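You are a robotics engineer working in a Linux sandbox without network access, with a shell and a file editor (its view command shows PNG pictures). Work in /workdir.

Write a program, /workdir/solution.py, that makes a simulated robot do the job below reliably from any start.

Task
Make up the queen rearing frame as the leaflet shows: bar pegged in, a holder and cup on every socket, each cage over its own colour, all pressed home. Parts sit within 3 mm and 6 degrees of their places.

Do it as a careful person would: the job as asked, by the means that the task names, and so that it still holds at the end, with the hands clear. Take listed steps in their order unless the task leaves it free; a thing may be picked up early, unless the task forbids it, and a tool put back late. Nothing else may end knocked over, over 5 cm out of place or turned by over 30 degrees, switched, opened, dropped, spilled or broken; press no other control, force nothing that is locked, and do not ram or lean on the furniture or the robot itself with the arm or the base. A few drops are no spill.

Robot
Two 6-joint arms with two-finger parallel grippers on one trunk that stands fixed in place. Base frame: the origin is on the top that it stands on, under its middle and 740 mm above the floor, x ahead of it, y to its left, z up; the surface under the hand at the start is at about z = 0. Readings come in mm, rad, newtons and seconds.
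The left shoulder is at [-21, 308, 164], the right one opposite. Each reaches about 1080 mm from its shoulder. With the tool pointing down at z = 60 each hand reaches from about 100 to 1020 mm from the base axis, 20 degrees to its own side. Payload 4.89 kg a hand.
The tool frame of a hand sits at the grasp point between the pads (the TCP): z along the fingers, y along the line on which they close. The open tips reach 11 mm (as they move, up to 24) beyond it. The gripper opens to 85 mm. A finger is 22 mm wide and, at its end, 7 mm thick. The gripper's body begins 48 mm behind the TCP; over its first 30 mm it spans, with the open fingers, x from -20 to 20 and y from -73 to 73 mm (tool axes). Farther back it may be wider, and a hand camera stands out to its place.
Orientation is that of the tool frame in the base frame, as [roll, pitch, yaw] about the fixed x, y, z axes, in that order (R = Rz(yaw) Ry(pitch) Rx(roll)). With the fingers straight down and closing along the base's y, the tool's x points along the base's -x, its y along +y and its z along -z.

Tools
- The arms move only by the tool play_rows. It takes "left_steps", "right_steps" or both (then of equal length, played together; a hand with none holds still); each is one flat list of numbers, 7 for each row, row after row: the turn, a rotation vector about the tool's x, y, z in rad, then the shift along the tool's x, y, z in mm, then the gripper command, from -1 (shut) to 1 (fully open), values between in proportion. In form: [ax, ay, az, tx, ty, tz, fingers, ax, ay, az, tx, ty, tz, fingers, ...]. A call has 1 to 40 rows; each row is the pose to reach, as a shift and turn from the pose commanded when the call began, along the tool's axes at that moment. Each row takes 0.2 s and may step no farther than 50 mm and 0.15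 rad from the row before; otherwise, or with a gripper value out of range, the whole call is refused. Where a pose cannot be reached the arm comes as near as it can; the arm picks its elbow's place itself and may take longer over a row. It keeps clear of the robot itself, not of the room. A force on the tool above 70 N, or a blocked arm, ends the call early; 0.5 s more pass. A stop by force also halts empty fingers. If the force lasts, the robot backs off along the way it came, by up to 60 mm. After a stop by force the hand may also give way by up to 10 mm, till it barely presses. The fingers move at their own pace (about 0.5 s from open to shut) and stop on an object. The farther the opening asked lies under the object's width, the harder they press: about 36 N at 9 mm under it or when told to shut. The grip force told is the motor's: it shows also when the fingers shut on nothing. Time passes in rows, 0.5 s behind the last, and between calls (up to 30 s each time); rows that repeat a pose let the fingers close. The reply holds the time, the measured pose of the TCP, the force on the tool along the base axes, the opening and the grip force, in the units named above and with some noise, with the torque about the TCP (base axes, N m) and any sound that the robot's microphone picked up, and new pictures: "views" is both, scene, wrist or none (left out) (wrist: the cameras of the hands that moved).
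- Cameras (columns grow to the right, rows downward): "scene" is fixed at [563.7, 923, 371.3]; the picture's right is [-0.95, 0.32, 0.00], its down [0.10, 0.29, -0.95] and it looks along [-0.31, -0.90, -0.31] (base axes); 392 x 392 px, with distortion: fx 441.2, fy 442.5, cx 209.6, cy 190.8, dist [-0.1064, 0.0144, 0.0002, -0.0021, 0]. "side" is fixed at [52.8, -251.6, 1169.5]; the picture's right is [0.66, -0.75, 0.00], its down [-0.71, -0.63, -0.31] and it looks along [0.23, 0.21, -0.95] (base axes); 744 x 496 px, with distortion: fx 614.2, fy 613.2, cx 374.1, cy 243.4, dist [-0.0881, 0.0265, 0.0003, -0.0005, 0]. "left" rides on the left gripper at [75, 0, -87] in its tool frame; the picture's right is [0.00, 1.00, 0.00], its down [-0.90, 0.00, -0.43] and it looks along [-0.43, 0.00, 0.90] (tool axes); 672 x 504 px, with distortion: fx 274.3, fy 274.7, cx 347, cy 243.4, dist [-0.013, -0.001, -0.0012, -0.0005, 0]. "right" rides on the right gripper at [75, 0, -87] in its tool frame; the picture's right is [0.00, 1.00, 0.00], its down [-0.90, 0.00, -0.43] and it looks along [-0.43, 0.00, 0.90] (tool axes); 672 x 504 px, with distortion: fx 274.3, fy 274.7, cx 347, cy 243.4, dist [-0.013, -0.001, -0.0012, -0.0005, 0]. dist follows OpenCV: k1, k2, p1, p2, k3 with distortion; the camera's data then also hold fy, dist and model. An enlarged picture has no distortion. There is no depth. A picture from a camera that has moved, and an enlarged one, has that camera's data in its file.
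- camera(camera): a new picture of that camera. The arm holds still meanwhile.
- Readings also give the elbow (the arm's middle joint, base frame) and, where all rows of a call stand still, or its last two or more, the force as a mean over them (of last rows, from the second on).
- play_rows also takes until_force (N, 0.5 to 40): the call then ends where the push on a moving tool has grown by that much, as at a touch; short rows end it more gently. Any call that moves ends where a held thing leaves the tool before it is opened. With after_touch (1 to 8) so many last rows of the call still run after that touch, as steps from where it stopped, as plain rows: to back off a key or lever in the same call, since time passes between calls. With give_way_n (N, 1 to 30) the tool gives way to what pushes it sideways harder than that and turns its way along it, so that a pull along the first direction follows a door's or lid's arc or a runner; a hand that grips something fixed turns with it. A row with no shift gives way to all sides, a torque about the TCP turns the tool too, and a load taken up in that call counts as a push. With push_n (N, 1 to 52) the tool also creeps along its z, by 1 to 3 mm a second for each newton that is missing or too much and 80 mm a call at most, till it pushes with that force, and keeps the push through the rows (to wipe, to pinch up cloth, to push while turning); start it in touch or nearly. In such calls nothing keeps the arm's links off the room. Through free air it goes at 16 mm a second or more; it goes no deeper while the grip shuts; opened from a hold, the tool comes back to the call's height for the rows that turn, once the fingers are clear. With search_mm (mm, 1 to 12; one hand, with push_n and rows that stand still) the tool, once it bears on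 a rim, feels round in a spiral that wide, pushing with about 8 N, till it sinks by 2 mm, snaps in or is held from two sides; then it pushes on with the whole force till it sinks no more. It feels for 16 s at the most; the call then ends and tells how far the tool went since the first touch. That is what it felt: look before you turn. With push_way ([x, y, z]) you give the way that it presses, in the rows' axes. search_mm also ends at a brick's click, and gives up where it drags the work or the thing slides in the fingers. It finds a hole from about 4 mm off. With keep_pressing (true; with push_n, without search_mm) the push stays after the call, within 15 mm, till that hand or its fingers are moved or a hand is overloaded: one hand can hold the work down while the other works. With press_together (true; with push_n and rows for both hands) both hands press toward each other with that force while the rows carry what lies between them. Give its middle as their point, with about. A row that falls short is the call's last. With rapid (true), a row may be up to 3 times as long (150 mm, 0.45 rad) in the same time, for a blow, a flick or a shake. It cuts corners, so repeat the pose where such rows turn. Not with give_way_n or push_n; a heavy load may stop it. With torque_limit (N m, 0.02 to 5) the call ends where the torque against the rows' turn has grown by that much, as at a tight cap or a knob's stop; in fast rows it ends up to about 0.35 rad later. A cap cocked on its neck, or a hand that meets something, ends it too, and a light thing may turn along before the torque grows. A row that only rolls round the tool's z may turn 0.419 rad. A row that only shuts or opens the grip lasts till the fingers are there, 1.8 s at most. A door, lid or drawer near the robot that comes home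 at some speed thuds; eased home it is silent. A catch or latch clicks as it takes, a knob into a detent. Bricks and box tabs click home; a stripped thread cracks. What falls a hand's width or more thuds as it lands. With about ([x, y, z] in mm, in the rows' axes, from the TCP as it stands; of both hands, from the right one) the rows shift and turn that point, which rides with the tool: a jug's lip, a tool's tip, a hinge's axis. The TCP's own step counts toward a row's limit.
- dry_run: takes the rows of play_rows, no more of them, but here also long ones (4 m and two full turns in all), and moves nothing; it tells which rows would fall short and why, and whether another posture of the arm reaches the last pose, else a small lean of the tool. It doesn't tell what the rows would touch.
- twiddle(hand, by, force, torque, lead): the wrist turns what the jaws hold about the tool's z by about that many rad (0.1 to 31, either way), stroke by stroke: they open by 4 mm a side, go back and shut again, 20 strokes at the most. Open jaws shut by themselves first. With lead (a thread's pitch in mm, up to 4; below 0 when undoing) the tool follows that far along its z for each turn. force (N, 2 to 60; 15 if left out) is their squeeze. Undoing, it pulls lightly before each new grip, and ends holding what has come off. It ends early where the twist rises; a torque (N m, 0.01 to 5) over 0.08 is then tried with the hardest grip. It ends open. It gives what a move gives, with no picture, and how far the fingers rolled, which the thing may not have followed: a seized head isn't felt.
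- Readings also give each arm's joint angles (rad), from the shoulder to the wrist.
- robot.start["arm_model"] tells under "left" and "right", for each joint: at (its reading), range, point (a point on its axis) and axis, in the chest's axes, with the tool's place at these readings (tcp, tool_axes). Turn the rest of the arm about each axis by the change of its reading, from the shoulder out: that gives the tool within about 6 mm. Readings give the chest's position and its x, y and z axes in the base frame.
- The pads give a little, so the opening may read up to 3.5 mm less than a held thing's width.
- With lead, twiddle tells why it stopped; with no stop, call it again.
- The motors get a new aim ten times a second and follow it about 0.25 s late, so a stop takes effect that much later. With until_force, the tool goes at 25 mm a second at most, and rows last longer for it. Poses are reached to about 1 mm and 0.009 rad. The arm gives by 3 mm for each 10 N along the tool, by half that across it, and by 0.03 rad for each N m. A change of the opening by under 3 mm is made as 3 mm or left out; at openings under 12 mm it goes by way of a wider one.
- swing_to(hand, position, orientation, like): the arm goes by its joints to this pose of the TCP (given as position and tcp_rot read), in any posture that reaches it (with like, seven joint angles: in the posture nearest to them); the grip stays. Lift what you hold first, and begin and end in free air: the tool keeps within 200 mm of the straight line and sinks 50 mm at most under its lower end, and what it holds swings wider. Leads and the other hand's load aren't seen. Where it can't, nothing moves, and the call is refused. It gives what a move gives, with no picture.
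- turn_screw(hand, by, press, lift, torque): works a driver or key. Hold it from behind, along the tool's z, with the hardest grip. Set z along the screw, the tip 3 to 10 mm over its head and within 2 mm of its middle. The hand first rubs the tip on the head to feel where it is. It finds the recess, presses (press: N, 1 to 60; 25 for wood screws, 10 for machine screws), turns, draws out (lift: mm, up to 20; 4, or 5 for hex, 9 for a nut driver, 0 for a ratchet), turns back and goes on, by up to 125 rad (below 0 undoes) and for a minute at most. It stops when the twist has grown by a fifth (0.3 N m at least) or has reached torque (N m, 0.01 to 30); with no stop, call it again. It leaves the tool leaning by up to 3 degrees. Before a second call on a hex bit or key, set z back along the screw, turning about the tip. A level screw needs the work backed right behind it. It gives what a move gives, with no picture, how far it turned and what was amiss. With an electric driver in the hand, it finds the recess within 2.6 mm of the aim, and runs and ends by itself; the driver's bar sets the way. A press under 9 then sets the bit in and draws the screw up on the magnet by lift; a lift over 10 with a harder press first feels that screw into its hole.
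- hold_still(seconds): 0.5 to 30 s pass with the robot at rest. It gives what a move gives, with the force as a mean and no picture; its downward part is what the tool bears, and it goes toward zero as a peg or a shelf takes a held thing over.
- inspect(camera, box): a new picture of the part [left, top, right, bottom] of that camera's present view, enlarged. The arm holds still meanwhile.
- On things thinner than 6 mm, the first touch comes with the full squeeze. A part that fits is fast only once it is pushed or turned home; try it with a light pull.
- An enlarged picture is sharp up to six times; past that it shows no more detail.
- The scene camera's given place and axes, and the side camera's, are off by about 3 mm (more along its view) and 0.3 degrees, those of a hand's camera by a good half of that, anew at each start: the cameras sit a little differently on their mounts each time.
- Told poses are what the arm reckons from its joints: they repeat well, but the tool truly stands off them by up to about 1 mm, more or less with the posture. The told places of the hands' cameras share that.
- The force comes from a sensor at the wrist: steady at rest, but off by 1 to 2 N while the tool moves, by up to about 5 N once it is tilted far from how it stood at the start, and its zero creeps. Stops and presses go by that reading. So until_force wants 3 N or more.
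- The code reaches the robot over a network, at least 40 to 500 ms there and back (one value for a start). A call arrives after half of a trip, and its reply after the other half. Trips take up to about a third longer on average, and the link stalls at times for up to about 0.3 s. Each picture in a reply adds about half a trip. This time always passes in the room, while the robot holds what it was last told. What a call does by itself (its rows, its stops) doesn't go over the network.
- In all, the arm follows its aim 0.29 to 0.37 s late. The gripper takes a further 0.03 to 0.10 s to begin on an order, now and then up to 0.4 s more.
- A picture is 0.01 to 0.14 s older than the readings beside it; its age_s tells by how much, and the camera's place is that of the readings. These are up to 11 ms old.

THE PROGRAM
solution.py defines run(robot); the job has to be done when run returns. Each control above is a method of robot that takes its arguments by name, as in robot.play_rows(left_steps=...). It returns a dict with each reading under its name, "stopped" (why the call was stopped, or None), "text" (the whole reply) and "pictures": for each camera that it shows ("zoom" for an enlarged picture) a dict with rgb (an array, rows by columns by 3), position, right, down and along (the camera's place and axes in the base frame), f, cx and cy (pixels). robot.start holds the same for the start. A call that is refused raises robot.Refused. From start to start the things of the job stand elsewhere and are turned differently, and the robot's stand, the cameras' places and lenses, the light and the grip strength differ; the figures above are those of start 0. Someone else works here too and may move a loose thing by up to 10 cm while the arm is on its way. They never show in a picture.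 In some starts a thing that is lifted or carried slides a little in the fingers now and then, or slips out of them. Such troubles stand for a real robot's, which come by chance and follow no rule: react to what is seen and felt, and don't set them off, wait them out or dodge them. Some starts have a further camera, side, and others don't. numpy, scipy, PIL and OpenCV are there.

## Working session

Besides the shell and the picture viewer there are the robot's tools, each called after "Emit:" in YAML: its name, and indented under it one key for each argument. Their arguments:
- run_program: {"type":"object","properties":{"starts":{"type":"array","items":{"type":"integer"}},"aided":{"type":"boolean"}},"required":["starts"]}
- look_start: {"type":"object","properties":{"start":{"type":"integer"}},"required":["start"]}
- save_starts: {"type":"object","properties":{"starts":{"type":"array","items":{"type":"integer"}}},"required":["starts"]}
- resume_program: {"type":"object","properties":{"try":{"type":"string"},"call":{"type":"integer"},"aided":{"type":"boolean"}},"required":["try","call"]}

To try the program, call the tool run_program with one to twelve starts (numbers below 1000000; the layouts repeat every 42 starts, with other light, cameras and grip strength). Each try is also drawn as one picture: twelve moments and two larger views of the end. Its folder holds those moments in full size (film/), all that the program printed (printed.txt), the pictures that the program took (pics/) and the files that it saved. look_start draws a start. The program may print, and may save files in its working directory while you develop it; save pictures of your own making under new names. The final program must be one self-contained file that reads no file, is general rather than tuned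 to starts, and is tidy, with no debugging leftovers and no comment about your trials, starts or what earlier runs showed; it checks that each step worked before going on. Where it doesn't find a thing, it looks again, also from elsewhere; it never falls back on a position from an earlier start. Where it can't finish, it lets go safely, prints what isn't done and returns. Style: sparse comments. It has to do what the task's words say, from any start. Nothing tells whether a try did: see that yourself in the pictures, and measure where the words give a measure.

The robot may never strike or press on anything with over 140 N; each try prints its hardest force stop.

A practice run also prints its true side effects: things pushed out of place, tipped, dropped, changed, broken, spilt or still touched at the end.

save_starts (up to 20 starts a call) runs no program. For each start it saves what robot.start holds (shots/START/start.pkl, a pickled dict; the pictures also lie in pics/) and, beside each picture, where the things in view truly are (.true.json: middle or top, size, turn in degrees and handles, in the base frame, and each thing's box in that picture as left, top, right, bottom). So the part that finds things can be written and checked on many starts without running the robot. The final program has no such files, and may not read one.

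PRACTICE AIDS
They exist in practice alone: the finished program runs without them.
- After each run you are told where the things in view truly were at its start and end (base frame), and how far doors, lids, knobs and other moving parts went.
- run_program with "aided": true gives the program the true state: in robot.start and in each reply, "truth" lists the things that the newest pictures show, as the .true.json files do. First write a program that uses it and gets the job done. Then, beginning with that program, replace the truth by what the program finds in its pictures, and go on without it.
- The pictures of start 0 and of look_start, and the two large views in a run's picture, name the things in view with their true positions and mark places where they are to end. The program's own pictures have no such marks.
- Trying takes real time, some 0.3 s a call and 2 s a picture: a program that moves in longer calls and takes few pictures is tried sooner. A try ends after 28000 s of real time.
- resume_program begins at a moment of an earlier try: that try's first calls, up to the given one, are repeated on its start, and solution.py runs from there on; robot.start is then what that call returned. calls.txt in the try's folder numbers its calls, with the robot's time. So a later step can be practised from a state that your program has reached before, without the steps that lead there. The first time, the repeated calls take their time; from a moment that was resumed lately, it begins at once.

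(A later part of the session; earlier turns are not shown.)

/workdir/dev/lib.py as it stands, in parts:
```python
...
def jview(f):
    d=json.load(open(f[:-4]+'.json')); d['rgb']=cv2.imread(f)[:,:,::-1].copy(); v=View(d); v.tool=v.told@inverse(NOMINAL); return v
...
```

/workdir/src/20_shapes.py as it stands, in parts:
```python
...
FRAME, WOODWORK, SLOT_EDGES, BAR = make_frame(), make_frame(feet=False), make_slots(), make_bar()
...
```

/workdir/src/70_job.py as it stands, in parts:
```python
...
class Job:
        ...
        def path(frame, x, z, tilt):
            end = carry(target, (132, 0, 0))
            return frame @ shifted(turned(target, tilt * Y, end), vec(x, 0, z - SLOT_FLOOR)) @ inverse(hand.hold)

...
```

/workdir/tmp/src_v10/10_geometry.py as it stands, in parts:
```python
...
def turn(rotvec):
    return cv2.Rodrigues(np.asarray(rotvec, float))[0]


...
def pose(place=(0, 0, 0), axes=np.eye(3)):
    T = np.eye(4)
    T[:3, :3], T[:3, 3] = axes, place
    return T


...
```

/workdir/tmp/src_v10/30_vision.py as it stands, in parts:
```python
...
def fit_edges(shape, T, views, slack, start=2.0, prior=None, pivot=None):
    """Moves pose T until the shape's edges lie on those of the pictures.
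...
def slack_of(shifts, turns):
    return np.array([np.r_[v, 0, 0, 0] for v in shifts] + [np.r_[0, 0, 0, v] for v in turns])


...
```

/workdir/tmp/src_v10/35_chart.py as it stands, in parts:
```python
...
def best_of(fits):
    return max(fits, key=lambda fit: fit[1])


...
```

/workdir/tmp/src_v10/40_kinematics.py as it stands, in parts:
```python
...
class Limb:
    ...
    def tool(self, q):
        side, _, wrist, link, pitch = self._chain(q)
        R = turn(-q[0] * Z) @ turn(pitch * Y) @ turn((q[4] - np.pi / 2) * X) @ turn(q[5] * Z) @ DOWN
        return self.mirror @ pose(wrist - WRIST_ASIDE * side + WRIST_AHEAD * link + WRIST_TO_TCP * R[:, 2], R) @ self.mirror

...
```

Emit:
run_program:
  starts: [247,248,249,250,251,252,253,254,255,256,283,284]

```text
start 247: the program ran to its end; ended at 2437 s after 1327 calls; force stops 0; side effects: none; picture: runs/065_start247/film.png
truly, at the start (base frame, mm): rearing frame middle [412.0, 138.0, 41.0], turned -91.0 degrees; cell bar middle [392.0, 587.0, 11.0], turned -1.0 degrees; locking peg middle [523.0, 488.0, 15.0], turned -44.0 degrees; locking peg middle [413.0, 429.0, 15.0], turned 146.0 degrees; cell cup middle [378.0, -269.0, 17.0], turned 97.0 degrees; cell cup middle [304.0, -148.0, 17.0], turned -117.0 degrees; cell cup middle [339.0, -105.0, 17.0], turned -45.0 degrees; cell cup middle [484.0, -295.0, 17.0], turned -131.0 degrees; cup holder middle [208.0, 529.0, 8.0], turned -32.0 degrees; queen cage middle [482.0, -238.0, 20.0], turned 154.0 degrees; cup holder middle [192.0, 482.0, 8.0], turned 40.0 degrees; queen cage middle [498.0, -180.0, 20.0], turned 153.0 degrees; cup holder middle [135.0, 293.0, 8.0], turned 26.0 degrees; queen cage middle [371.0, -55.0, 20.0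], turned 68.0 degrees; cup holder middle [253.0, 325.0, 16.0], turned 91.0 degrees; queen cage middle [301.0, -192.0, 20.0], turned 155.0 degrees
truly, at the end (base frame, mm): rearing frame middle [413.0, 138.0, 41.0], turned -90.0 degrees; cell bar middle [412.0, 137.0, 61.0], turned -90.0 degrees; locking peg middle [406.0, 15.0, 66.0], turned -90.0 degrees; locking peg middle [405.0, 259.0, 66.0], turned -90.0 degrees; cell cup middle [412.0, 137.0, 88.0], turned 98.0 degrees; cell cup middle [412.0, 93.0, 88.0], turned -94.0 degrees; cell cup middle [412.0, 49.0, 88.0], turned -106.0 degrees; cell cup middle [412.0, 181.0, 88.0], turned 177.0 degrees; cell cup middle [412.0, 225.0, 88.0], turned 49.0 degrees; cup holder middle [413.0, 49.0, 76.0], turned -167.0 degrees; queen cage middle [412.0, 225.0, 99.0], turned -25.0 degrees; cup holder middle [412.0, 225.0, 76.0], turned 101.0 degrees; queen cage middle [412.0, 181.0, 99.0], turned -177.0 degrees; cup holder middle [412.0, 137.0, 76.0], turned -25.0 degrees; queen cage middle [412.0, 137.0, 99.0], turned 158.0 degrees; cup holder middle [412.0, 93.0, 76.0], turned 84.0 degrees
The frame is made up.

start 248: the program ran to its end; ended at 2621 s after 1203 calls; force stops 0; side effects: none; picture: runs/065_start248/film.png
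truly, at the start (base frame, mm): rearing frame middle [355.0, 167.0, 41.0], turned 9.0 degrees; cell bar middle [518.0, 490.0, 19.0], turned -116.0 degrees; locking peg middle [407.0, 551.0, 15.0], turned 118.0 degrees; locking peg middle [407.0, 371.0, 15.0], turned 153.0 degrees; cell cup middle [278.0, -346.0, 6.0], turned 156.0 degrees; cell cup middle [524.0, -302.0, 17.0], turned 116.0 degrees; cell cup middle [480.0, -260.0, 17.0], turned -158.0 degrees; cell cup middle [301.0, -259.0, 17.0], turned -60.0 degrees; cell cup middle [491.0, -116.0, 17.0], turned -32.0 degrees; cup holder middle [248.0, 498.0, 16.0], turned -105.0 degrees; queen cage middle [366.0, -232.0, 20.0], turned -53.0 degrees; cup holder middle [173.0, 487.0, 8.0], turned 75.0 degrees; queen cage middle [509.0, -179.0, 19.0], turned 96.0 degrees; cup holder middle [226.0, 355.0, 10.0], turned -175.0 degrees; queen cage middle [463.0, -8.0, 16.0], turned 147.0 degrees; cup holder middle [256.0, 274.0, 8.0], turned 172.0 degrees
truly, at the end (base frame, mm): rearing frame middle [357.0, 170.0, 41.0], turned 9.0 degrees; cell bar middle [357.0, 170.0, 61.0], turned 9.0 degrees; locking peg middle [479.0, 181.0, 66.0], turned 9.0 degrees; locking peg middle [238.0, 144.0, 66.0], turned 9.0 degrees; cell cup middle [270.0, 156.0, 88.0], turned 110.0 degrees; cell cup middle [313.0, 163.0, 88.0], turned -49.0 degrees; cell cup middle [357.0, 170.0, 88.0], turned 31.0 degrees; cell cup middle [400.0, 176.0, 88.0], turned 116.0 degrees; cell cup middle [444.0, 183.0, 88.0], turned 56.0 degrees; cup holder middle [400.0, 177.0, 76.0], turned 89.0 degrees; queen cage middle [270.0, 157.0, 99.0], turned -61.0 degrees; cup holder middle [270.0, 157.0, 76.0], turned 134.0 degrees; queen cage middle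 [314.0, 163.0, 99.0], turned 101.0 degrees; cup holder middle [444.0, 183.0, 76.0], turned 99.0 degrees; queen cage middle [357.0, 170.0, 99.0], turned -108.0 degrees; cup holder middle [313.0, 163.0, 76.0], turned 84.0 degrees
The frame is made up.

start 249: the program ran to its end; ended at 2546 s after 1300 calls; force stops 0; side effects: none; picture: runs/065_start249/film.png
truly, at the start (base frame, mm): rearing frame middle [363.0, 171.0, 41.0], turned -178.0 degrees; cell bar middle [520.0, 511.0, 19.0], turned -112.0 degrees; locking peg middle [407.0, 448.0, 15.0], turned -69.0 degrees; locking peg middle [343.0, 306.0, 15.0], turned -153.0 degrees; cell cup middle [501.0, -227.0, 17.0], turned -177.0 degrees; cell cup middle [304.0, -147.0, 17.0], turned 121.0 degrees; cell cup middle [369.0, -107.0, 17.0], turned -152.0 degrees; cell cup middle [496.0, -190.0, 17.0], turned -174.0 degrees; cell cup middle [495.0, -260.0, 17.0], turned -165.0 degrees; cup holder middle [157.0, 499.0, 8.0], turned -76.0 degrees; queen cage middle [567.0, -372.0, 12.0], turned -39.0 degrees; cup holder middle [249.0, 522.0, 16.0], turned 44.0 degrees; queen cage middle [340.0, -67.0, 20.0], turned -160.0 degrees; cup holder middle [272.0, 299.0, 16.0], turned 80.0 degrees; queen cage middle [480.0, 42.0, 12.0], turned 20.0 degrees; cup holder middle [167.0, 320.0, 8.0], turned -30.0 degrees
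truly, at the end (base frame, mm): rearing frame middle [362.0, 170.0, 41.0], turned -177.0 degrees; cell bar middle [361.0, 171.0, 61.0], turned -177.0 degrees; locking peg middle [240.0, 172.0, 66.0], turned -178.0 degrees; locking peg middle [483.0, 183.0, 66.0], turned -177.0 degrees; cell cup middle [405.0, 173.0, 88.0], turned 151.0 degrees; cell cup middle [317.0, 169.0, 88.0], turned -175.0 degrees; cell cup middle [274.0, 167.0, 88.0], turned -145.0 degrees; cell cup middle [361.0, 171.0, 88.0], turned 70.0 degrees; cell cup middle [449.0, 174.0, 88.0], turned -66.0 degrees; cup holder middle [317.0, 169.0, 76.0], turned 93.0 degrees; queen cage middle [449.0, 175.0, 99.0], turned -177.0 degrees; cup holder middle [449.0, 175.0, 76.0], turned 124.0 degrees; queen cage middle [405.0, 173.0, 99.0], turned -10.0 degrees; cup holder middle [361.0, 171.0, 76.0], turned -42.0 degrees; queen cage middle [361.0, 171.0, 99.0], turned 94.0 degrees; cup holder middle [405.0, 173.0, 76.0], turned 102.0 degrees
the holder on red: the holder is not where it was; looking again
The frame is made up.

start 250: the program ran to its end; ended at 2217 s after 1184 calls; force stops 0; side effects: none; picture: runs/065_start250/film.png
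truly, at the start (base frame, mm): rearing frame middle [299.0, 80.0, 41.0], turned -11.0 degrees; cell bar middle [465.0, 435.0, 19.0], turned -90.0 degrees; locking peg middle [425.0, 435.0, 15.0], turned 175.0 degrees; locking peg middle [368.0, 544.0, 15.0], turned 142.0 degrees; cell cup middle [301.0, -107.0, 17.0], turned -90.0 degrees; cell cup middle [338.0, -29.0, 9.0], turned 141.0 degrees; cell cup middle [344.0, -187.0, 17.0], turned 17.0 degrees; cell cup middle [476.0, -278.0, 17.0], turned 73.0 degrees; cell cup middle [381.0, -145.0, 17.0], turned 49.0 degrees; cup holder middle [194.0, 544.0, 8.0], turned -64.0 degrees; queen cage middle [366.0, -294.0, 20.0], turned -111.0 degrees; cup holder middle [237.0, 497.0, 16.0], turned 46.0 degrees; queen cage middle [432.0, -197.0, 20.0], turned -62.0 degrees; cup holder middle [176.0, 360.0, 8.0], turned 178.0 degrees; queen cage middle [484.0, 24.0, 12.0], turned -175.0 degrees; cup holder middle [265.0, 298.0, 16.0], turned -32.0 degrees
truly, at the end (base frame, mm): rearing frame middle [301.0, 81.0, 41.0], turned -10.0 degrees; cell bar middle [301.0, 82.0, 61.0], turned -10.0 degrees; locking peg middle [180.0, 95.0, 66.0], turned -10.0 degrees; locking peg middle [419.0, 53.0, 66.0], turned -10.0 degrees; cell cup middle [344.0, 74.0, 88.0], turned -56.0 degrees; cell cup middle [388.0, 66.0, 88.0], turned 150.0 degrees; cell cup middle [258.0, 89.0, 88.0], turned 70.0 degrees; cell cup middle [215.0, 97.0, 88.0], turned 158.0 degrees; cell cup middle [301.0, 82.0, 88.0], turned -86.0 degrees; cup holder middle [301.0, 82.0, 76.0], turned 65.0 degrees; queen cage middle [215.0, 97.0, 99.0], turned -77.0 degrees; cup holder middle [215.0, 97.0, 76.0], turned 77.0 degrees; queen cage middle [258.0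, 89.0, 99.0], turned -96.0 degrees; cup holder middle [344.0, 74.0, 76.0], turned 65.0 degrees; queen cage middle [301.0, 82.0, 99.0], turned -85.0 degrees; cup holder middle [388.0, 66.0, 76.0], turned -63.0 degrees
The frame is made up.

start 251: the program ran to its end; ended at 2379 s after 1334 calls; force stops 0; side effects: none; picture: runs/065_start251/film.png
truly, at the start (base frame, mm): rearing frame middle [310.0, 166.0, 41.0], turned 18.0 degrees; cell bar middle [479.0, 465.0, 19.0], turned 79.0 degrees; locking peg middle [349.0, 470.0, 15.0], turned -12.0 degrees; locking peg middle [382.0, 366.0, 15.0], turned -77.0 degrees; cell cup middle [362.0, -191.0, 17.0], turned -108.0 degrees; cell cup middle [489.0, -92.0, 17.0], turned 145.0 degrees; cell cup middle [374.0, -101.0, 17.0], turned -149.0 degrees; cell cup middle [386.0, -250.0, 17.0], turned 110.0 degrees; cell cup middle [348.0, -165.0, 17.0], turned -102.0 degrees; cup holder middle [191.0, 501.0, 8.0], turned 87.0 degrees; queen cage middle [479.0, -295.0, 20.0], turned 152.0 degrees; cup holder middle [265.0, 567.0, 16.0], turned 110.0 degrees; queen cage middle [346.0, -309.0, 19.0], turned -66.0 degrees; cup holder middle [183.0, 291.0, 8.0], turned 4.0 degrees; queen cage middle [487.0, 113.0, 12.0], turned -10.0 degrees; cup holder middle [196.0, 349.0, 8.0], turned -16.0 degrees
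truly, at the end (base frame, mm): rearing frame middle [310.0, 170.0, 41.0], turned 19.0 degrees; cell bar middle [310.0, 170.0, 61.0], turned 19.0 degrees; locking peg middle [427.0, 203.0, 66.0], turned 18.0 degrees; locking peg middle [197.0, 123.0, 66.0], turned 19.0 degrees; cell cup middle [268.0, 155.0, 88.0], turned 126.0 degrees; cell cup middle [351.0, 184.0, 88.0], turned -118.0 degrees; cell cup middle [392.0, 198.0, 88.0], turned -146.0 degrees; cell cup middle [226.0, 141.0, 88.0], turned -67.0 degrees; cell cup middle [309.0, 169.0, 88.0], turned 26.0 degrees; cup holder middle [226.0, 141.0, 76.0], turned 70.0 degrees; queen cage middle [226.0, 141.0, 99.0], turned -107.0 degrees; cup holder middle [393.0, 199.0, 76.0], turned -24.0 degrees; queen cage middle [268.0, 155.0, 99.0], turned -118.0 degrees; cup holder middle [268.0, 155.0, 76.0], turned 110.0 degrees; queen cage middle [310.0, 170.0, 99.0], turned -85.0 degrees; cup holder middle [351.0, 184.0, 76.0], turned -66.0 degrees
the holder on red: the holder is not where it was; looking again
The frame is made up.

start 252: the program ran to its end; ended at 2552 s after 1364 calls; force stops 0; side effects: none; picture: runs/065_start252/film.png
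truly, at the start (base frame, mm): rearing frame middle [426.0, 26.0, 41.0], turned -93.0 degrees; cell bar middle [465.0, 335.0, 19.0], turned -90.0 degrees; locking peg middle [359.0, 218.0, 15.0], turned -66.0 degrees; locking peg middle [363.0, 399.0, 15.0], turned 93.0 degrees; cell cup middle [363.0, -285.0, 17.0], turned 75.0 degrees; cell cup middle [495.0, -372.0, 17.0], turned -14.0 degrees; cell cup middle [418.0, -333.0, 17.0], turned 64.0 degrees; cell cup middle [397.0, -287.0, 17.0], turned 36.0 degrees; cell cup middle [339.0, -169.0, 17.0], turned -104.0 degrees; cup holder middle [298.0, 412.0, 16.0], turned 66.0 degrees; queen cage middle [498.0, -259.0, 20.0], turned -166.0 degrees; cup holder middle [178.0, 407.0, 8.0], turned -113.0 degrees; queen cage middle [222.0, -428.0, 11.0], turned -124.0 degrees; cup holder middle [293.0, 257.0, 16.0], turned 12.0 degrees; queen cage middle [501.0, -167.0, 20.0], turned -99.0 degrees; cup holder middle [219.0, 232.0, 8.0], turned -172.0 degrees
truly, at the end (base frame, mm): rearing frame middle [428.0, 26.0, 41.0], turned -93.0 degrees; cell bar middle [428.0, 26.0, 61.0], turned -93.0 degrees; locking peg middle [426.0, 148.0, 66.0], turned -93.0 degrees; locking peg middle [414.0, -95.0, 66.0], turned -93.0 degrees; cell cup middle [428.0, 26.0, 88.0], turned 64.0 degrees; cell cup middle [433.0, 113.0, 88.0], turned -63.0 degrees; cell cup middle [429.0, 69.0, 88.0], turned -49.0 degrees; cell cup middle [426.0, -18.0, 88.0], turned 12.0 degrees; cell cup middle [424.0, -62.0, 88.0], turned -6.0 degrees; cup holder middle [423.0, -62.0, 76.0], turned 40.0 degrees; queen cage middle [433.0, 114.0, 99.0], turned 154.0 degrees; cup holder middle [432.0, 114.0, 76.0], turned 57.0 degrees; queen cage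 middle [430.0, 70.0, 99.0], turned -113.0 degrees; cup holder middle [428.0, 26.0, 76.0], turned 81.0 degrees; queen cage middle [428.0, 26.0, 99.0], turned 48.0 degrees; cup holder middle [430.0, 70.0, 76.0], turned -178.0 degrees
the cage on green: the green cage is not where it was; looking again
The frame is made up.

start 253: the program ran to its end; ended at 2465 s after 1250 calls; force stops 0; side effects: none; picture: runs/065_start253/film.png
truly, at the start (base frame, mm): rearing frame middle [303.0, 99.0, 41.0], turned 178.0 degrees; cell bar middle [465.0, 335.0, 19.0], turned -90.0 degrees; locking peg middle [390.0, 456.0, 15.0], turned -12.0 degrees; locking peg middle [398.0, 253.0, 15.0], turned -114.0 degrees; cell cup middle [532.0, -318.0, 9.0], turned 76.0 degrees; cell cup middle [308.0, -155.0, 17.0], turned 164.0 degrees; cell cup middle [390.0, -411.0, 17.0], turned -118.0 degrees; cell cup middle [470.0, -267.0, 17.0], turned 113.0 degrees; cell cup middle [533.0, -212.0, 9.0], turned -53.0 degrees; cup holder middle [196.0, 455.0, 8.0], turned -108.0 degrees; queen cage middle [394.0, -360.0, 20.0], turned -107.0 degrees; cup holder middle [298.0, 460.0, 16.0], turned -85.0 degrees; queen cage middle [339.0, -339.0, 20.0], turned -60.0 degrees; cup holder middle [271.0, 323.0, 16.0], turned -63.0 degrees; queen cage middle [486.0, -40.0, 12.0], turned 152.0 degrees; cup holder middle [107.0, 272.0, 8.0], turned 95.0 degrees
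truly, at the end (base frame, mm): rearing frame middle [246.0, 110.0, 41.0], turned 178.0 degrees; cell bar middle [245.0, 110.0, 61.0], turned 178.0 degrees; locking peg middle [124.0, 122.0, 66.0], turned 178.0 degrees; locking peg middle [367.0, 113.0, 66.0], turned 178.0 degrees; cell cup middle [289.0, 108.0, 88.0], turned 82.0 degrees; cell cup middle [157.0, 113.0, 88.0], turned -153.0 degrees; cell cup middle [333.0, 106.0, 88.0], turned -101.0 degrees; cell cup middle [245.0, 109.0, 88.0], turned 106.0 degrees; cell cup middle [201.0, 111.0, 88.0], turned 85.0 degrees; cup holder middle [157.0, 113.0, 76.0], turned 72.0 degrees; queen cage middle [333.0, 106.0, 99.0], turned -39.0 degrees; cup holder middle [201.0, 111.0, 76.0], turned 67.0 degrees; queen cage middle [289.0, 108.0, 99.0], turned -16.0 degrees; cup holder middle [333.0, 106.0, 76.0], turned 68.0 degrees; queen cage middle [245.0, 110.0, 99.0], turned -17.0 degrees; cup holder middle [289.0, 108.0, 76.0], turned 43.0 degrees
the cage on blue: the right arm fell short; looking again
The frame is made up.

start 254: the program ran to its end; ended at 2643 s after 1268 calls; force stops 0; side effects: none; picture: runs/065_start254/film.png
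truly, at the start (base frame, mm): rearing frame middle [309.0, 125.0, 41.0], turned 41.0 degrees; cell bar middle [465.0, 435.0, 19.0], turned -90.0 degrees; locking peg middle [357.0, 347.0, 15.0], turned -149.0 degrees; locking peg middle [351.0, 588.0, 10.0], turned -32.0 degrees; cell cup middle [474.0, -174.0, 17.0], turned 72.0 degrees; cell cup middle [495.0, -98.0, 17.0], turned 115.0 degrees; cell cup middle [534.0, -184.0, 9.0], turned -128.0 degrees; cell cup middle [375.0, -112.0, 17.0], turned 22.0 degrees; cup holder middle [212.0, 558.0, 8.0], turned 175.0 degrees; queen cage middle [481.0, -298.0, 20.0], turned 166.0 degrees; cup holder middle [228.0, 517.0, 11.0], turned 134.0 degrees; queen cage middle [488.0, -132.0, 20.0], turned -118.0 degrees; cup holder middle [247.0, 385.0, 16.0], turned 36.0 degrees; queen cage middle [363.0, -64.0, 20.0], turned -139.0 degrees; cup holder middle [255.0, 420.0, 16.0], turned 115.0 degrees; queen cage middle [339.0, -161.0, 20.0], turned -119.0 degrees
truly, at the end (base frame, mm): rearing frame middle [308.0, 126.0, 41.0], turned 41.0 degrees; cell bar middle [308.0, 126.0, 61.0], turned 41.0 degrees; locking peg middle [221.0, 40.0, 66.0], turned 41.0 degrees; locking peg middle [405.0, 201.0, 66.0], turned 42.0 degrees; cell cup middle [308.0, 125.0, 88.0], turned 98.0 degrees; cell cup middle [341.0, 154.0, 88.0], turned -166.0 degrees; cell cup middle [242.0, 68.0, 88.0], turned 140.0 degrees; cell cup middle [275.0, 97.0, 88.0], turned -158.0 degrees; cell cup middle [374.0, 184.0, 88.0], turned -58.0 degrees; cup holder middle [374.0, 183.0, 76.0], turned -107.0 degrees; queen cage middle [242.0, 68.0, 99.0], turned -107.0 degrees; cup holder middle [242.0, 68.0, 76.0], turned 88.0 degrees; queen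 cage middle [275.0, 97.0, 99.0], turned -66.0 degrees; cup holder middle [275.0, 97.0, 76.0], turned 67.0 degrees; queen cage middle [308.0, 126.0, 99.0], turned -26.0 degrees; cup holder middle [341.0, 154.0, 76.0], turned 75.0 degrees
the bar: the bar is not where it was; looking again
the cage on blue: the blue cage is not where it was; looking again
The frame is made up.

start 255: the program ran to its end; ended at 2580 s after 1350 calls; force stops 0; side effects: none; picture: runs/065_start255/film.png
truly, at the start (base frame, mm): rearing frame middle [365.0, -65.0, 41.0], turned 158.0 degrees; cell bar middle [465.0, 235.0, 19.0], turned -90.0 degrees; locking peg middle [376.0, 234.0, 15.0], turned -111.0 degrees; locking peg middle [339.0, 183.0, 15.0], turned -78.0 degrees; cell cup middle [421.0, -348.0, 17.0], turned -32.0 degrees; cell cup middle [418.0, -467.0, 17.0], turned 27.0 degrees; cell cup middle [463.0, -414.0, 17.0], turned 161.0 degrees; cell cup middle [463.0, -482.0, 17.0], turned 159.0 degrees; cell cup middle [443.0, -516.0, 17.0], turned -120.0 degrees; cup holder middle [96.0, 287.0, 8.0], turned -119.0 degrees; queen cage middle [312.0, -418.0, 20.0], turned -58.0 degrees; cup holder middle [288.0, 308.0, 16.0], turned 14.0 degrees; queen cage middle [339.0, -327.0, 20.0], turned 133.0 degrees; cup holder middle [176.0, 75.0, 8.0], turned -93.0 degrees; queen cage middle [443.0, -265.0, 20.0], turned -175.0 degrees; cup holder middle [241.0, 134.0, 16.0], turned 139.0 degrees
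truly, at the end (base frame, mm): rearing frame middle [364.0, -66.0, 41.0], turned 158.0 degrees; cell bar middle [365.0, -66.0, 61.0], turned 158.0 degrees; locking peg middle [254.0, -14.0, 66.0], turned 158.0 degrees; locking peg middle [480.0, -105.0, 66.0], turned 158.0 degrees; cell cup middle [283.0, -33.0, 88.0], turned -116.0 degrees; cell cup middle [364.0, -66.0, 88.0], turned -137.0 degrees; cell cup middle [324.0, -50.0, 88.0], turned -30.0 degrees; cell cup middle [405.0, -82.0, 88.0], turned -81.0 degrees; cell cup middle [446.0, -99.0, 88.0], turned -2.0 degrees; cup holder middle [405.0, -82.0, 76.0], turned -6.0 degrees; queen cage middle [446.0, -99.0, 99.0], turned -32.0 degrees; cup holder middle [365.0, -66.0, 76.0], turned -15.0 degrees; queen cage middle [405.0, -82.0, 99.0], turned 19.0 degrees; cup holder middle [446.0, -99.0, 76.0], turned -74.0 degrees; queen cage middle [365.0, -66.0, 99.0], turned -39.0 degrees; cup holder middle [283.0, -33.0, 76.0], turned 66.0 degrees
the holder on red: the holder is not in the fingers; looking again
the cage on yellow: the yellow cage is not in the fingers; looking again
The frame is made up.

start 256: the program ran to its end; ended at 2463 s after 1361 calls; force stops 0; side effects: none; picture: runs/065_start256/film.png
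truly, at the start (base frame, mm): rearing frame middle [346.0, 68.0, 41.0], turned 175.0 degrees; cell bar middle [465.0, 435.0, 19.0], turned -90.0 degrees; locking peg middle [382.0, 569.0, 15.0], turned 33.0 degrees; locking peg middle [402.0, 461.0, 15.0], turned -76.0 degrees; cell cup middle [504.0, -274.0, 17.0], turned -110.0 degrees; cell cup middle [467.0, -298.0, 17.0], turned -131.0 degrees; cell cup middle [353.0, -216.0, 17.0], turned 139.0 degrees; cell cup middle [344.0, -58.0, 17.0], turned 117.0 degrees; cell cup middle [424.0, -139.0, 17.0], turned 7.0 degrees; cup holder middle [176.0, 491.0, 8.0], turned 1.0 degrees; queen cage middle [415.0, -292.0, 20.0], turned 47.0 degrees; cup holder middle [247.0, 570.0, 16.0], turned -11.0 degrees; queen cage middle [373.0, -174.0, 20.0], turned 143.0 degrees; cup holder middle [251.0, 369.0, 16.0], turned 18.0 degrees; queen cage middle [461.0, -68.0, 20.0], turned 159.0 degrees; cup holder middle [246.0, 280.0, 8.0], turned -83.0 degrees
truly, at the end (base frame, mm): rearing frame middle [345.0, 68.0, 41.0], turned 174.0 degrees; cell bar middle [344.0, 68.0, 61.0], turned 175.0 degrees; locking peg middle [224.0, 87.0, 66.0], turned 175.0 degrees; locking peg middle [468.0, 63.0, 66.0], turned 174.0 degrees; cell cup middle [388.0, 64.0, 88.0], turned -33.0 degrees; cell cup middle [431.0, 60.0, 88.0], turned 163.0 degrees; cell cup middle [344.0, 68.0, 88.0], turned 0.0 degrees; cell cup middle [256.0, 77.0, 88.0], turned -67.0 degrees; cell cup middle [300.0, 72.0, 88.0], turned -3.0 degrees; cup holder middle [344.0, 68.0, 76.0], turned 59.0 degrees; queen cage middle [432.0, 59.0, 99.0], turned -43.0 degrees; cup holder middle [388.0, 64.0, 76.0], turned 74.0 degrees; queen cage middle [388.0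, 64.0, 99.0], turned -53.0 degrees; queen cage middle [344.0, 68.0, 99.0], turned 1.0 degrees; cup holder middle [257.0, 76.0, 76.0], turned -177.0 degrees; queen cage middle [300.0, 72.0, 99.0], turned -26.0 degrees
the cage on blue: the blue cage is not where it was; looking again
The frame is made up.

start 283: the program ran to its end; ended at 2942 s after 1277 calls; force stops 0; side effects: none; picture: runs/065_start283/film.png
truly, at the start (base frame, mm): rearing frame middle [353.0, 23.0, 41.0], turned 44.0 degrees; cell bar middle [468.0, 349.0, 19.0], turned -171.0 degrees; locking peg middle [350.0, 472.0, 12.0], turned 125.0 degrees; locking peg middle [438.0, 290.0, 15.0], turned -107.0 degrees; cell cup middle [339.0, -362.0, 17.0], turned -152.0 degrees; cell cup middle [311.0, -151.0, 17.0], turned -7.0 degrees; cell cup middle [309.0, -407.0, 17.0], turned -85.0 degrees; cell cup middle [413.0, -447.0, 9.0], turned -33.0 degrees; cell cup middle [416.0, -324.0, 17.0], turned 92.0 degrees; cup holder middle [261.0, 415.0, 16.0], turned -48.0 degrees; queen cage middle [467.0, -272.0, 20.0], turned -44.0 degrees; cup holder middle [244.0, 352.0, 16.0], turned -8.0 degrees; queen cage middle [388.0, -377.0, 20.0], turned 141.0 degrees; cup holder middle [116.0, 263.0, 8.0], turned 106.0 degrees; queen cage middle [372.0, -183.0, 20.0], turned -129.0 degrees; cup holder middle [278.0, 267.0, 16.0], turned 35.0 degrees
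truly, at the end (base frame, mm): rearing frame middle [353.0, 24.0, 41.0], turned 44.0 degrees; cell bar middle [353.0, 24.0, 61.0], turned 44.0 degrees; locking peg middle [446.0, 104.0, 66.0], turned -21.0 degrees; locking peg middle [271.0, -66.0, 66.0], turned 45.0 degrees; cell cup middle [353.0, 23.0, 88.0], turned 167.0 degrees; cell cup middle [416.0, 85.0, 88.0], turned 98.0 degrees; cell cup middle [321.0, -7.0, 88.0], turned -57.0 degrees; cell cup middle [290.0, -38.0, 88.0], turned 4.0 degrees; cell cup middle [384.0, 54.0, 88.0], turned -131.0 degrees; cup holder middle [384.0, 54.0, 76.0], turned 86.0 degrees; queen cage middle [290.0, -38.0, 99.0], turned -22.0 degrees; cup holder middle [321.0, -7.0, 76.0], turned 79.0 degrees; queen cage middle [321.0, -7.0, 99.0], turned -65.0 degrees; queen cage middle [353.0, 24.0, 99.0], turned -40.0 degrees; cup holder middle [290.0, -38.0, 76.0], turned 59.0 degrees; queen cage middle [384.0, 54.0, 99.0], turned -82.0 degrees
The frame is made up.

start 284: the program ran to its end; ended at 2493 s after 1268 calls; force stops 0; side effects: none; picture: runs/065_start284/film.png
truly, at the start (base frame, mm): rearing frame middle [348.0, 155.0, 41.0], turned 161.0 degrees; cell bar middle [506.0, 385.0, 19.0], turned 10.0 degrees; locking peg middle [532.0, 520.0, 7.0], turned 5.0 degrees; locking peg middle [544.0, 452.0, 10.0], turned -81.0 degrees; cell cup middle [316.0, -36.0, 17.0], turned -37.0 degrees; cell cup middle [414.0, -310.0, 17.0], turned -91.0 degrees; cell cup middle [332.0, -293.0, 17.0], turned -151.0 degrees; cell cup middle [302.0, -167.0, 17.0], turned -54.0 degrees; cell cup middle [373.0, -291.0, 17.0], turned 42.0 degrees; cup holder middle [250.0, 524.0, 16.0], turned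 39.0 degrees; queen cage middle [381.0, -127.0, 20.0], turned -118.0 degrees; cup holder middle [176.0, 484.0, 8.0], turned 76.0 degrees; queen cage middle [464.0, -215.0, 20.0], turned -105.0 degrees; cup holder middle [201.0, 457.0, 8.0], turned -16.0 degrees; queen cage middle [496.0, -24.0, 17.0], turned 30.0 degrees; cup holder middle [246.0, 327.0, 16.0], turned -30.0 degrees
truly, at the end (base frame, mm): rearing frame middle [347.0, 154.0, 41.0], turned 161.0 degrees; cell bar middle [346.0, 155.0, 61.0], turned 161.0 degrees; locking peg middle [234.0, 201.0, 66.0], turned 161.0 degrees; locking peg middle [464.0, 121.0, 66.0], turned 160.0 degrees; cell cup middle [264.0, 183.0, 88.0], turned -52.0 degrees; cell cup middle [430.0, 126.0, 88.0], turned -64.0 degrees; cell cup middle [388.0, 140.0, 88.0], turned -111.0 degrees; cell cup middle [305.0, 169.0, 88.0], turned -82.0 degrees; cell cup middle [346.0, 155.0, 88.0], turned 161.0 degrees; cup holder middle [263.0, 184.0, 76.0], turned -58.0 degrees; queen cage middle [430.0, 126.0, 99.0], turned -15.0 degrees; cup holder middle [429.0, 126.0, 76.0], turned 118.0 degrees; queen cage middle [388.0, 140.0, 99.0], turned -41.0 degrees; cup holder middle [346.0, 155.0, 76.0], turned -151.0 degrees; queen cage middle [346.0, 155.0, 99.0], turned -103.0 degrees; cup holder middle [388.0, 140.0, 76.0], turned 149.0 degrees
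The frame is made up.
```

```bash
cd /workdir; cat dev/endviews.py; python3 dev/endviews.py 065 tmp/a.png 247:413,138,-90 248:357,170,9 249:362,170,-177 250:301,81,-10 251:310,170,19 252:428,26,-93; python3 dev/endviews.py 065 tmp/b.png 253:246,110,178 254:308,126,41 255:364,-66,158 256:345,68,174 283:353,24,44 284:347,154,161
```

```text
import sys,glob,json,os,cv2,numpy as np
# usage: endviews.py run out  start:x,y,yaw ...
run,out=sys.argv[1:3]; tiles=[]
for a in sys.argv[3:]:
    s,p=a.split(':'); x,y,yaw=map(float,p.split(',')); u=np.array([np.cos(np.radians(yaw)),np.sin(np.radians(yaw)),0])
    files=sorted(glob.glob(f'/workdir/runs/{run}_start{s}/pics/*.json'),key=lambda f:int(os.path.basename(f).split('_')[0]))[-14:]
    for ks in ((-88,-44,0),(0,44,88)):
        P=np.array([np.array([x,y,z])+k*u for k in ks for z in (55,132)]); best=None
        for f in files:
            d=json.load(open(f)); im=cv2.imread(f[:-5]+'.png'); l=(P-d['position'])@np.column_stack([d['right'],d['down'],d['along']])
            px=np.array([d['cx'],d['cy']])+d['f']*l[:,:2]/l[:,2:]
            n=((px>0)&(px<im.shape[1::-1])).all(1).sum()-1e-3*np.abs(px.mean(0)-np.array(im.shape[1::-1])/2).sum()
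            if best is None or n>best[0]: best=n,im,f
        im=best[1]; sc=min(400/im.shape[1],330/im.shape[0]); im=cv2.resize(im,None,fx=sc,fy=sc,interpolation=cv2.INTER_AREA)
        if json.load(open(best[2]))['down'][2]>0: im=im[::-1,::-1]
        t=np.zeros((330,400,3),'u1'); t[:im.shape[0],:im.shape[1]]=((im[:330,:400]/255.)**0.75*255)
        cv2.putText(t,f"{s} {os.path.basename(best[2])[:-5]}",(4,16),0,0.55,(0,255,0),1); tiles.append(t)
while len(tiles)%4: tiles.append(tiles[0]*0)
cv2.imwrite(out,np.vstack([np.hstack(tiles[i:i+4]) for i in range(0,len(tiles),4)]))
```

View /workdir/runs/065_start253/film.png

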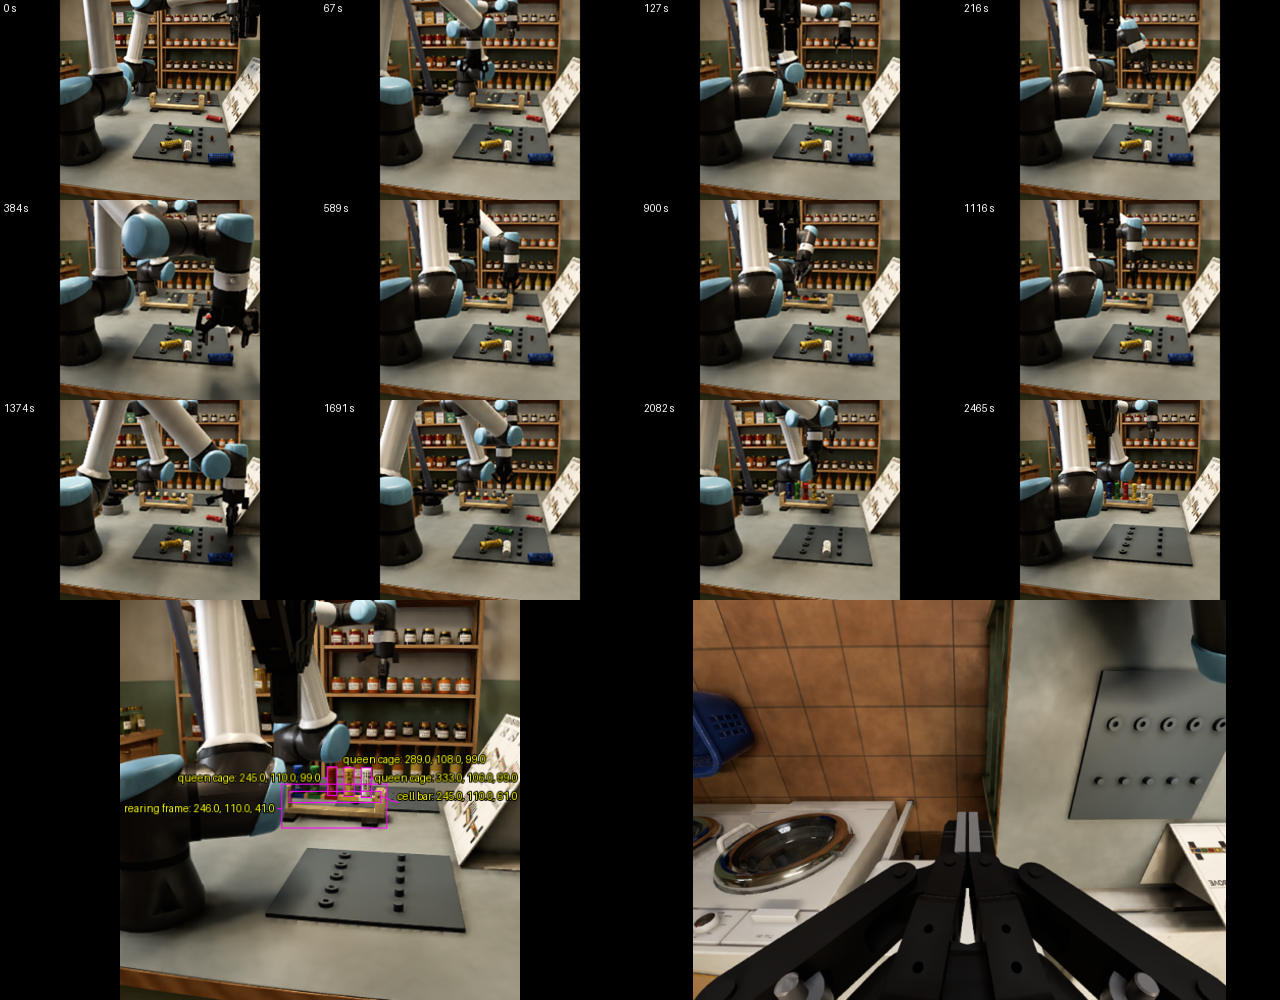

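```bash
cd /workdir && cat > tmp/t77.py <<'E'
import sys; sys.path.insert(0,'/workdir/dev')
from lib import *
files=sorted(glob.glob('runs/065_start253/pics/*.png'),key=lambda f:int(os.path.basename(f).split('_')[0]))[:34]
A,B=pose((303,99,0),turn(np.radians(178)*Z)),pose((246,110,0),turn(np.radians(178)*Z))
for f in files:
    if 'scene' in f or 'side' in f: continue
    v=jview(f); sl=slack_of([10*X,10*Y],[0.05*Z])
    r=[best_of(fit_edges(FRAME,T@pose(by),[v],sl,5.0) for by in (0*X,5*X,-5*X,5*Y,-5*Y)) for T in (A,B)]
    if max(s for _,s in r)>0.3: print(os.path.basename(f),'tool',v.tool[:3,3],[(T[:2,3].round(),round(float(s),2)) for T,s in r])
E
python3 tmp/t77.py; head -12 runs/065_start253/calls.txt
```

```text
000_left.png tool [560.3   33.04 346.3 ] [(array([302., 100.]), 0.82), (array([244., 104.]), 0.49)]
001_left.png tool [560.22  32.91 346.32] [(array([302., 100.]), 0.82), (array([244., 104.]), 0.46)]
005_left.png tool [470.3   60.03 309.8 ] [(array([303., 100.]), 0.92), (array([247., 102.]), 0.66)]
007_zoom.png tool [470.29  60.02 309.79] [(array([303., 100.]), 0.93), (array([249., 102.]), 0.63)]
009_left.png tool [330.77  89.55 310.2 ] [(array([303.,  99.]), 0.91), (array([245., 101.]), 0.51)]
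010_zoom.png tool [330.76  89.57 310.2 ] [(array([303.,  99.]), 0.94), (array([246., 102.]), 0.52)]
013_left.png tool [399.48 310.54 308.88] [(array([302.,  98.]), 0.85), (array([246., 107.]), 0.28)]
014_zoom.png tool [399.49 310.57 308.88] [(array([303.,  98.]), 0.84), (array([246., 106.]), 0.28)]
016_left.png tool [470.15 309.87 310.08] [(array([302.,  99.]), 0.89), (array([250., 114.]), 0.34)]
017_zoom.png tool [470.16 309.88 310.08] [(array([302.,  99.]), 0.9), (array([251., 113.]), 0.33)]
023_left.png tool [400.65 559.63 308.72] [(array([301.,  97.]), 0.89), (array([245., 100.]), 0.56)]
028_right.png tool [468.24 -59.25 310.35] [(array([301., 100.]), 0.79), (array([251., 107.]), 0.31)]
029_zoom.png tool [468.34 -59.36 310.35] [(array([301., 100.]), 0.92), (array([252., 107.]), 0.29)]
032_right.png tool [330.49 -90.25 310.78] [(array([301.,  99.]), 0.58), (array([251., 106.]), 0.21)]
033_zoom.png tool [330.48 -90.27 310.78] [(array([301.,  99.]), 0.87), (array([252., 107.]), 0.2)]
036_right.png tool [ 399.48 -309.7   309.68] [(array([302., 100.]), 0.87), (array([251., 102.]), 0.52)]
039_right.png tool [ 469.43 -309.09  310.84] [(array([302., 101.]), 0.91), (array([246., 112.]), 0.0)]
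051_zoom.png tool [179.11 136.75 156.84] [(array([302.,  97.]), 0.64), (array([244., 100.]), 0.12)]
054_zoom.png tool [182.13 104.68 159.69] [(array([314., 101.]), 0.25), (array([249., 111.]), 0.82)]
057_zoom.png tool [423.15  93.97 159.83] [(array([301.,  95.]), 0.05), (array([246., 112.]), 0.79)]
059_zoom.png tool [424.14  39.46 143.29] [(array([303., 106.]), 0.07), (array([247., 114.]), 0.87)]
1 0.2 s camera
2 0.6 s camera
3 3.3 s play_rows
4 5.0 s play_rows
5 5.2 s camera
6 5.6 s inspect
7 7.7 s play_rows
8 7.9 s camera
9 8.3 s inspect
10 10.7 s play_rows
11 11.0 s camera
12 11.3 s inspect
```

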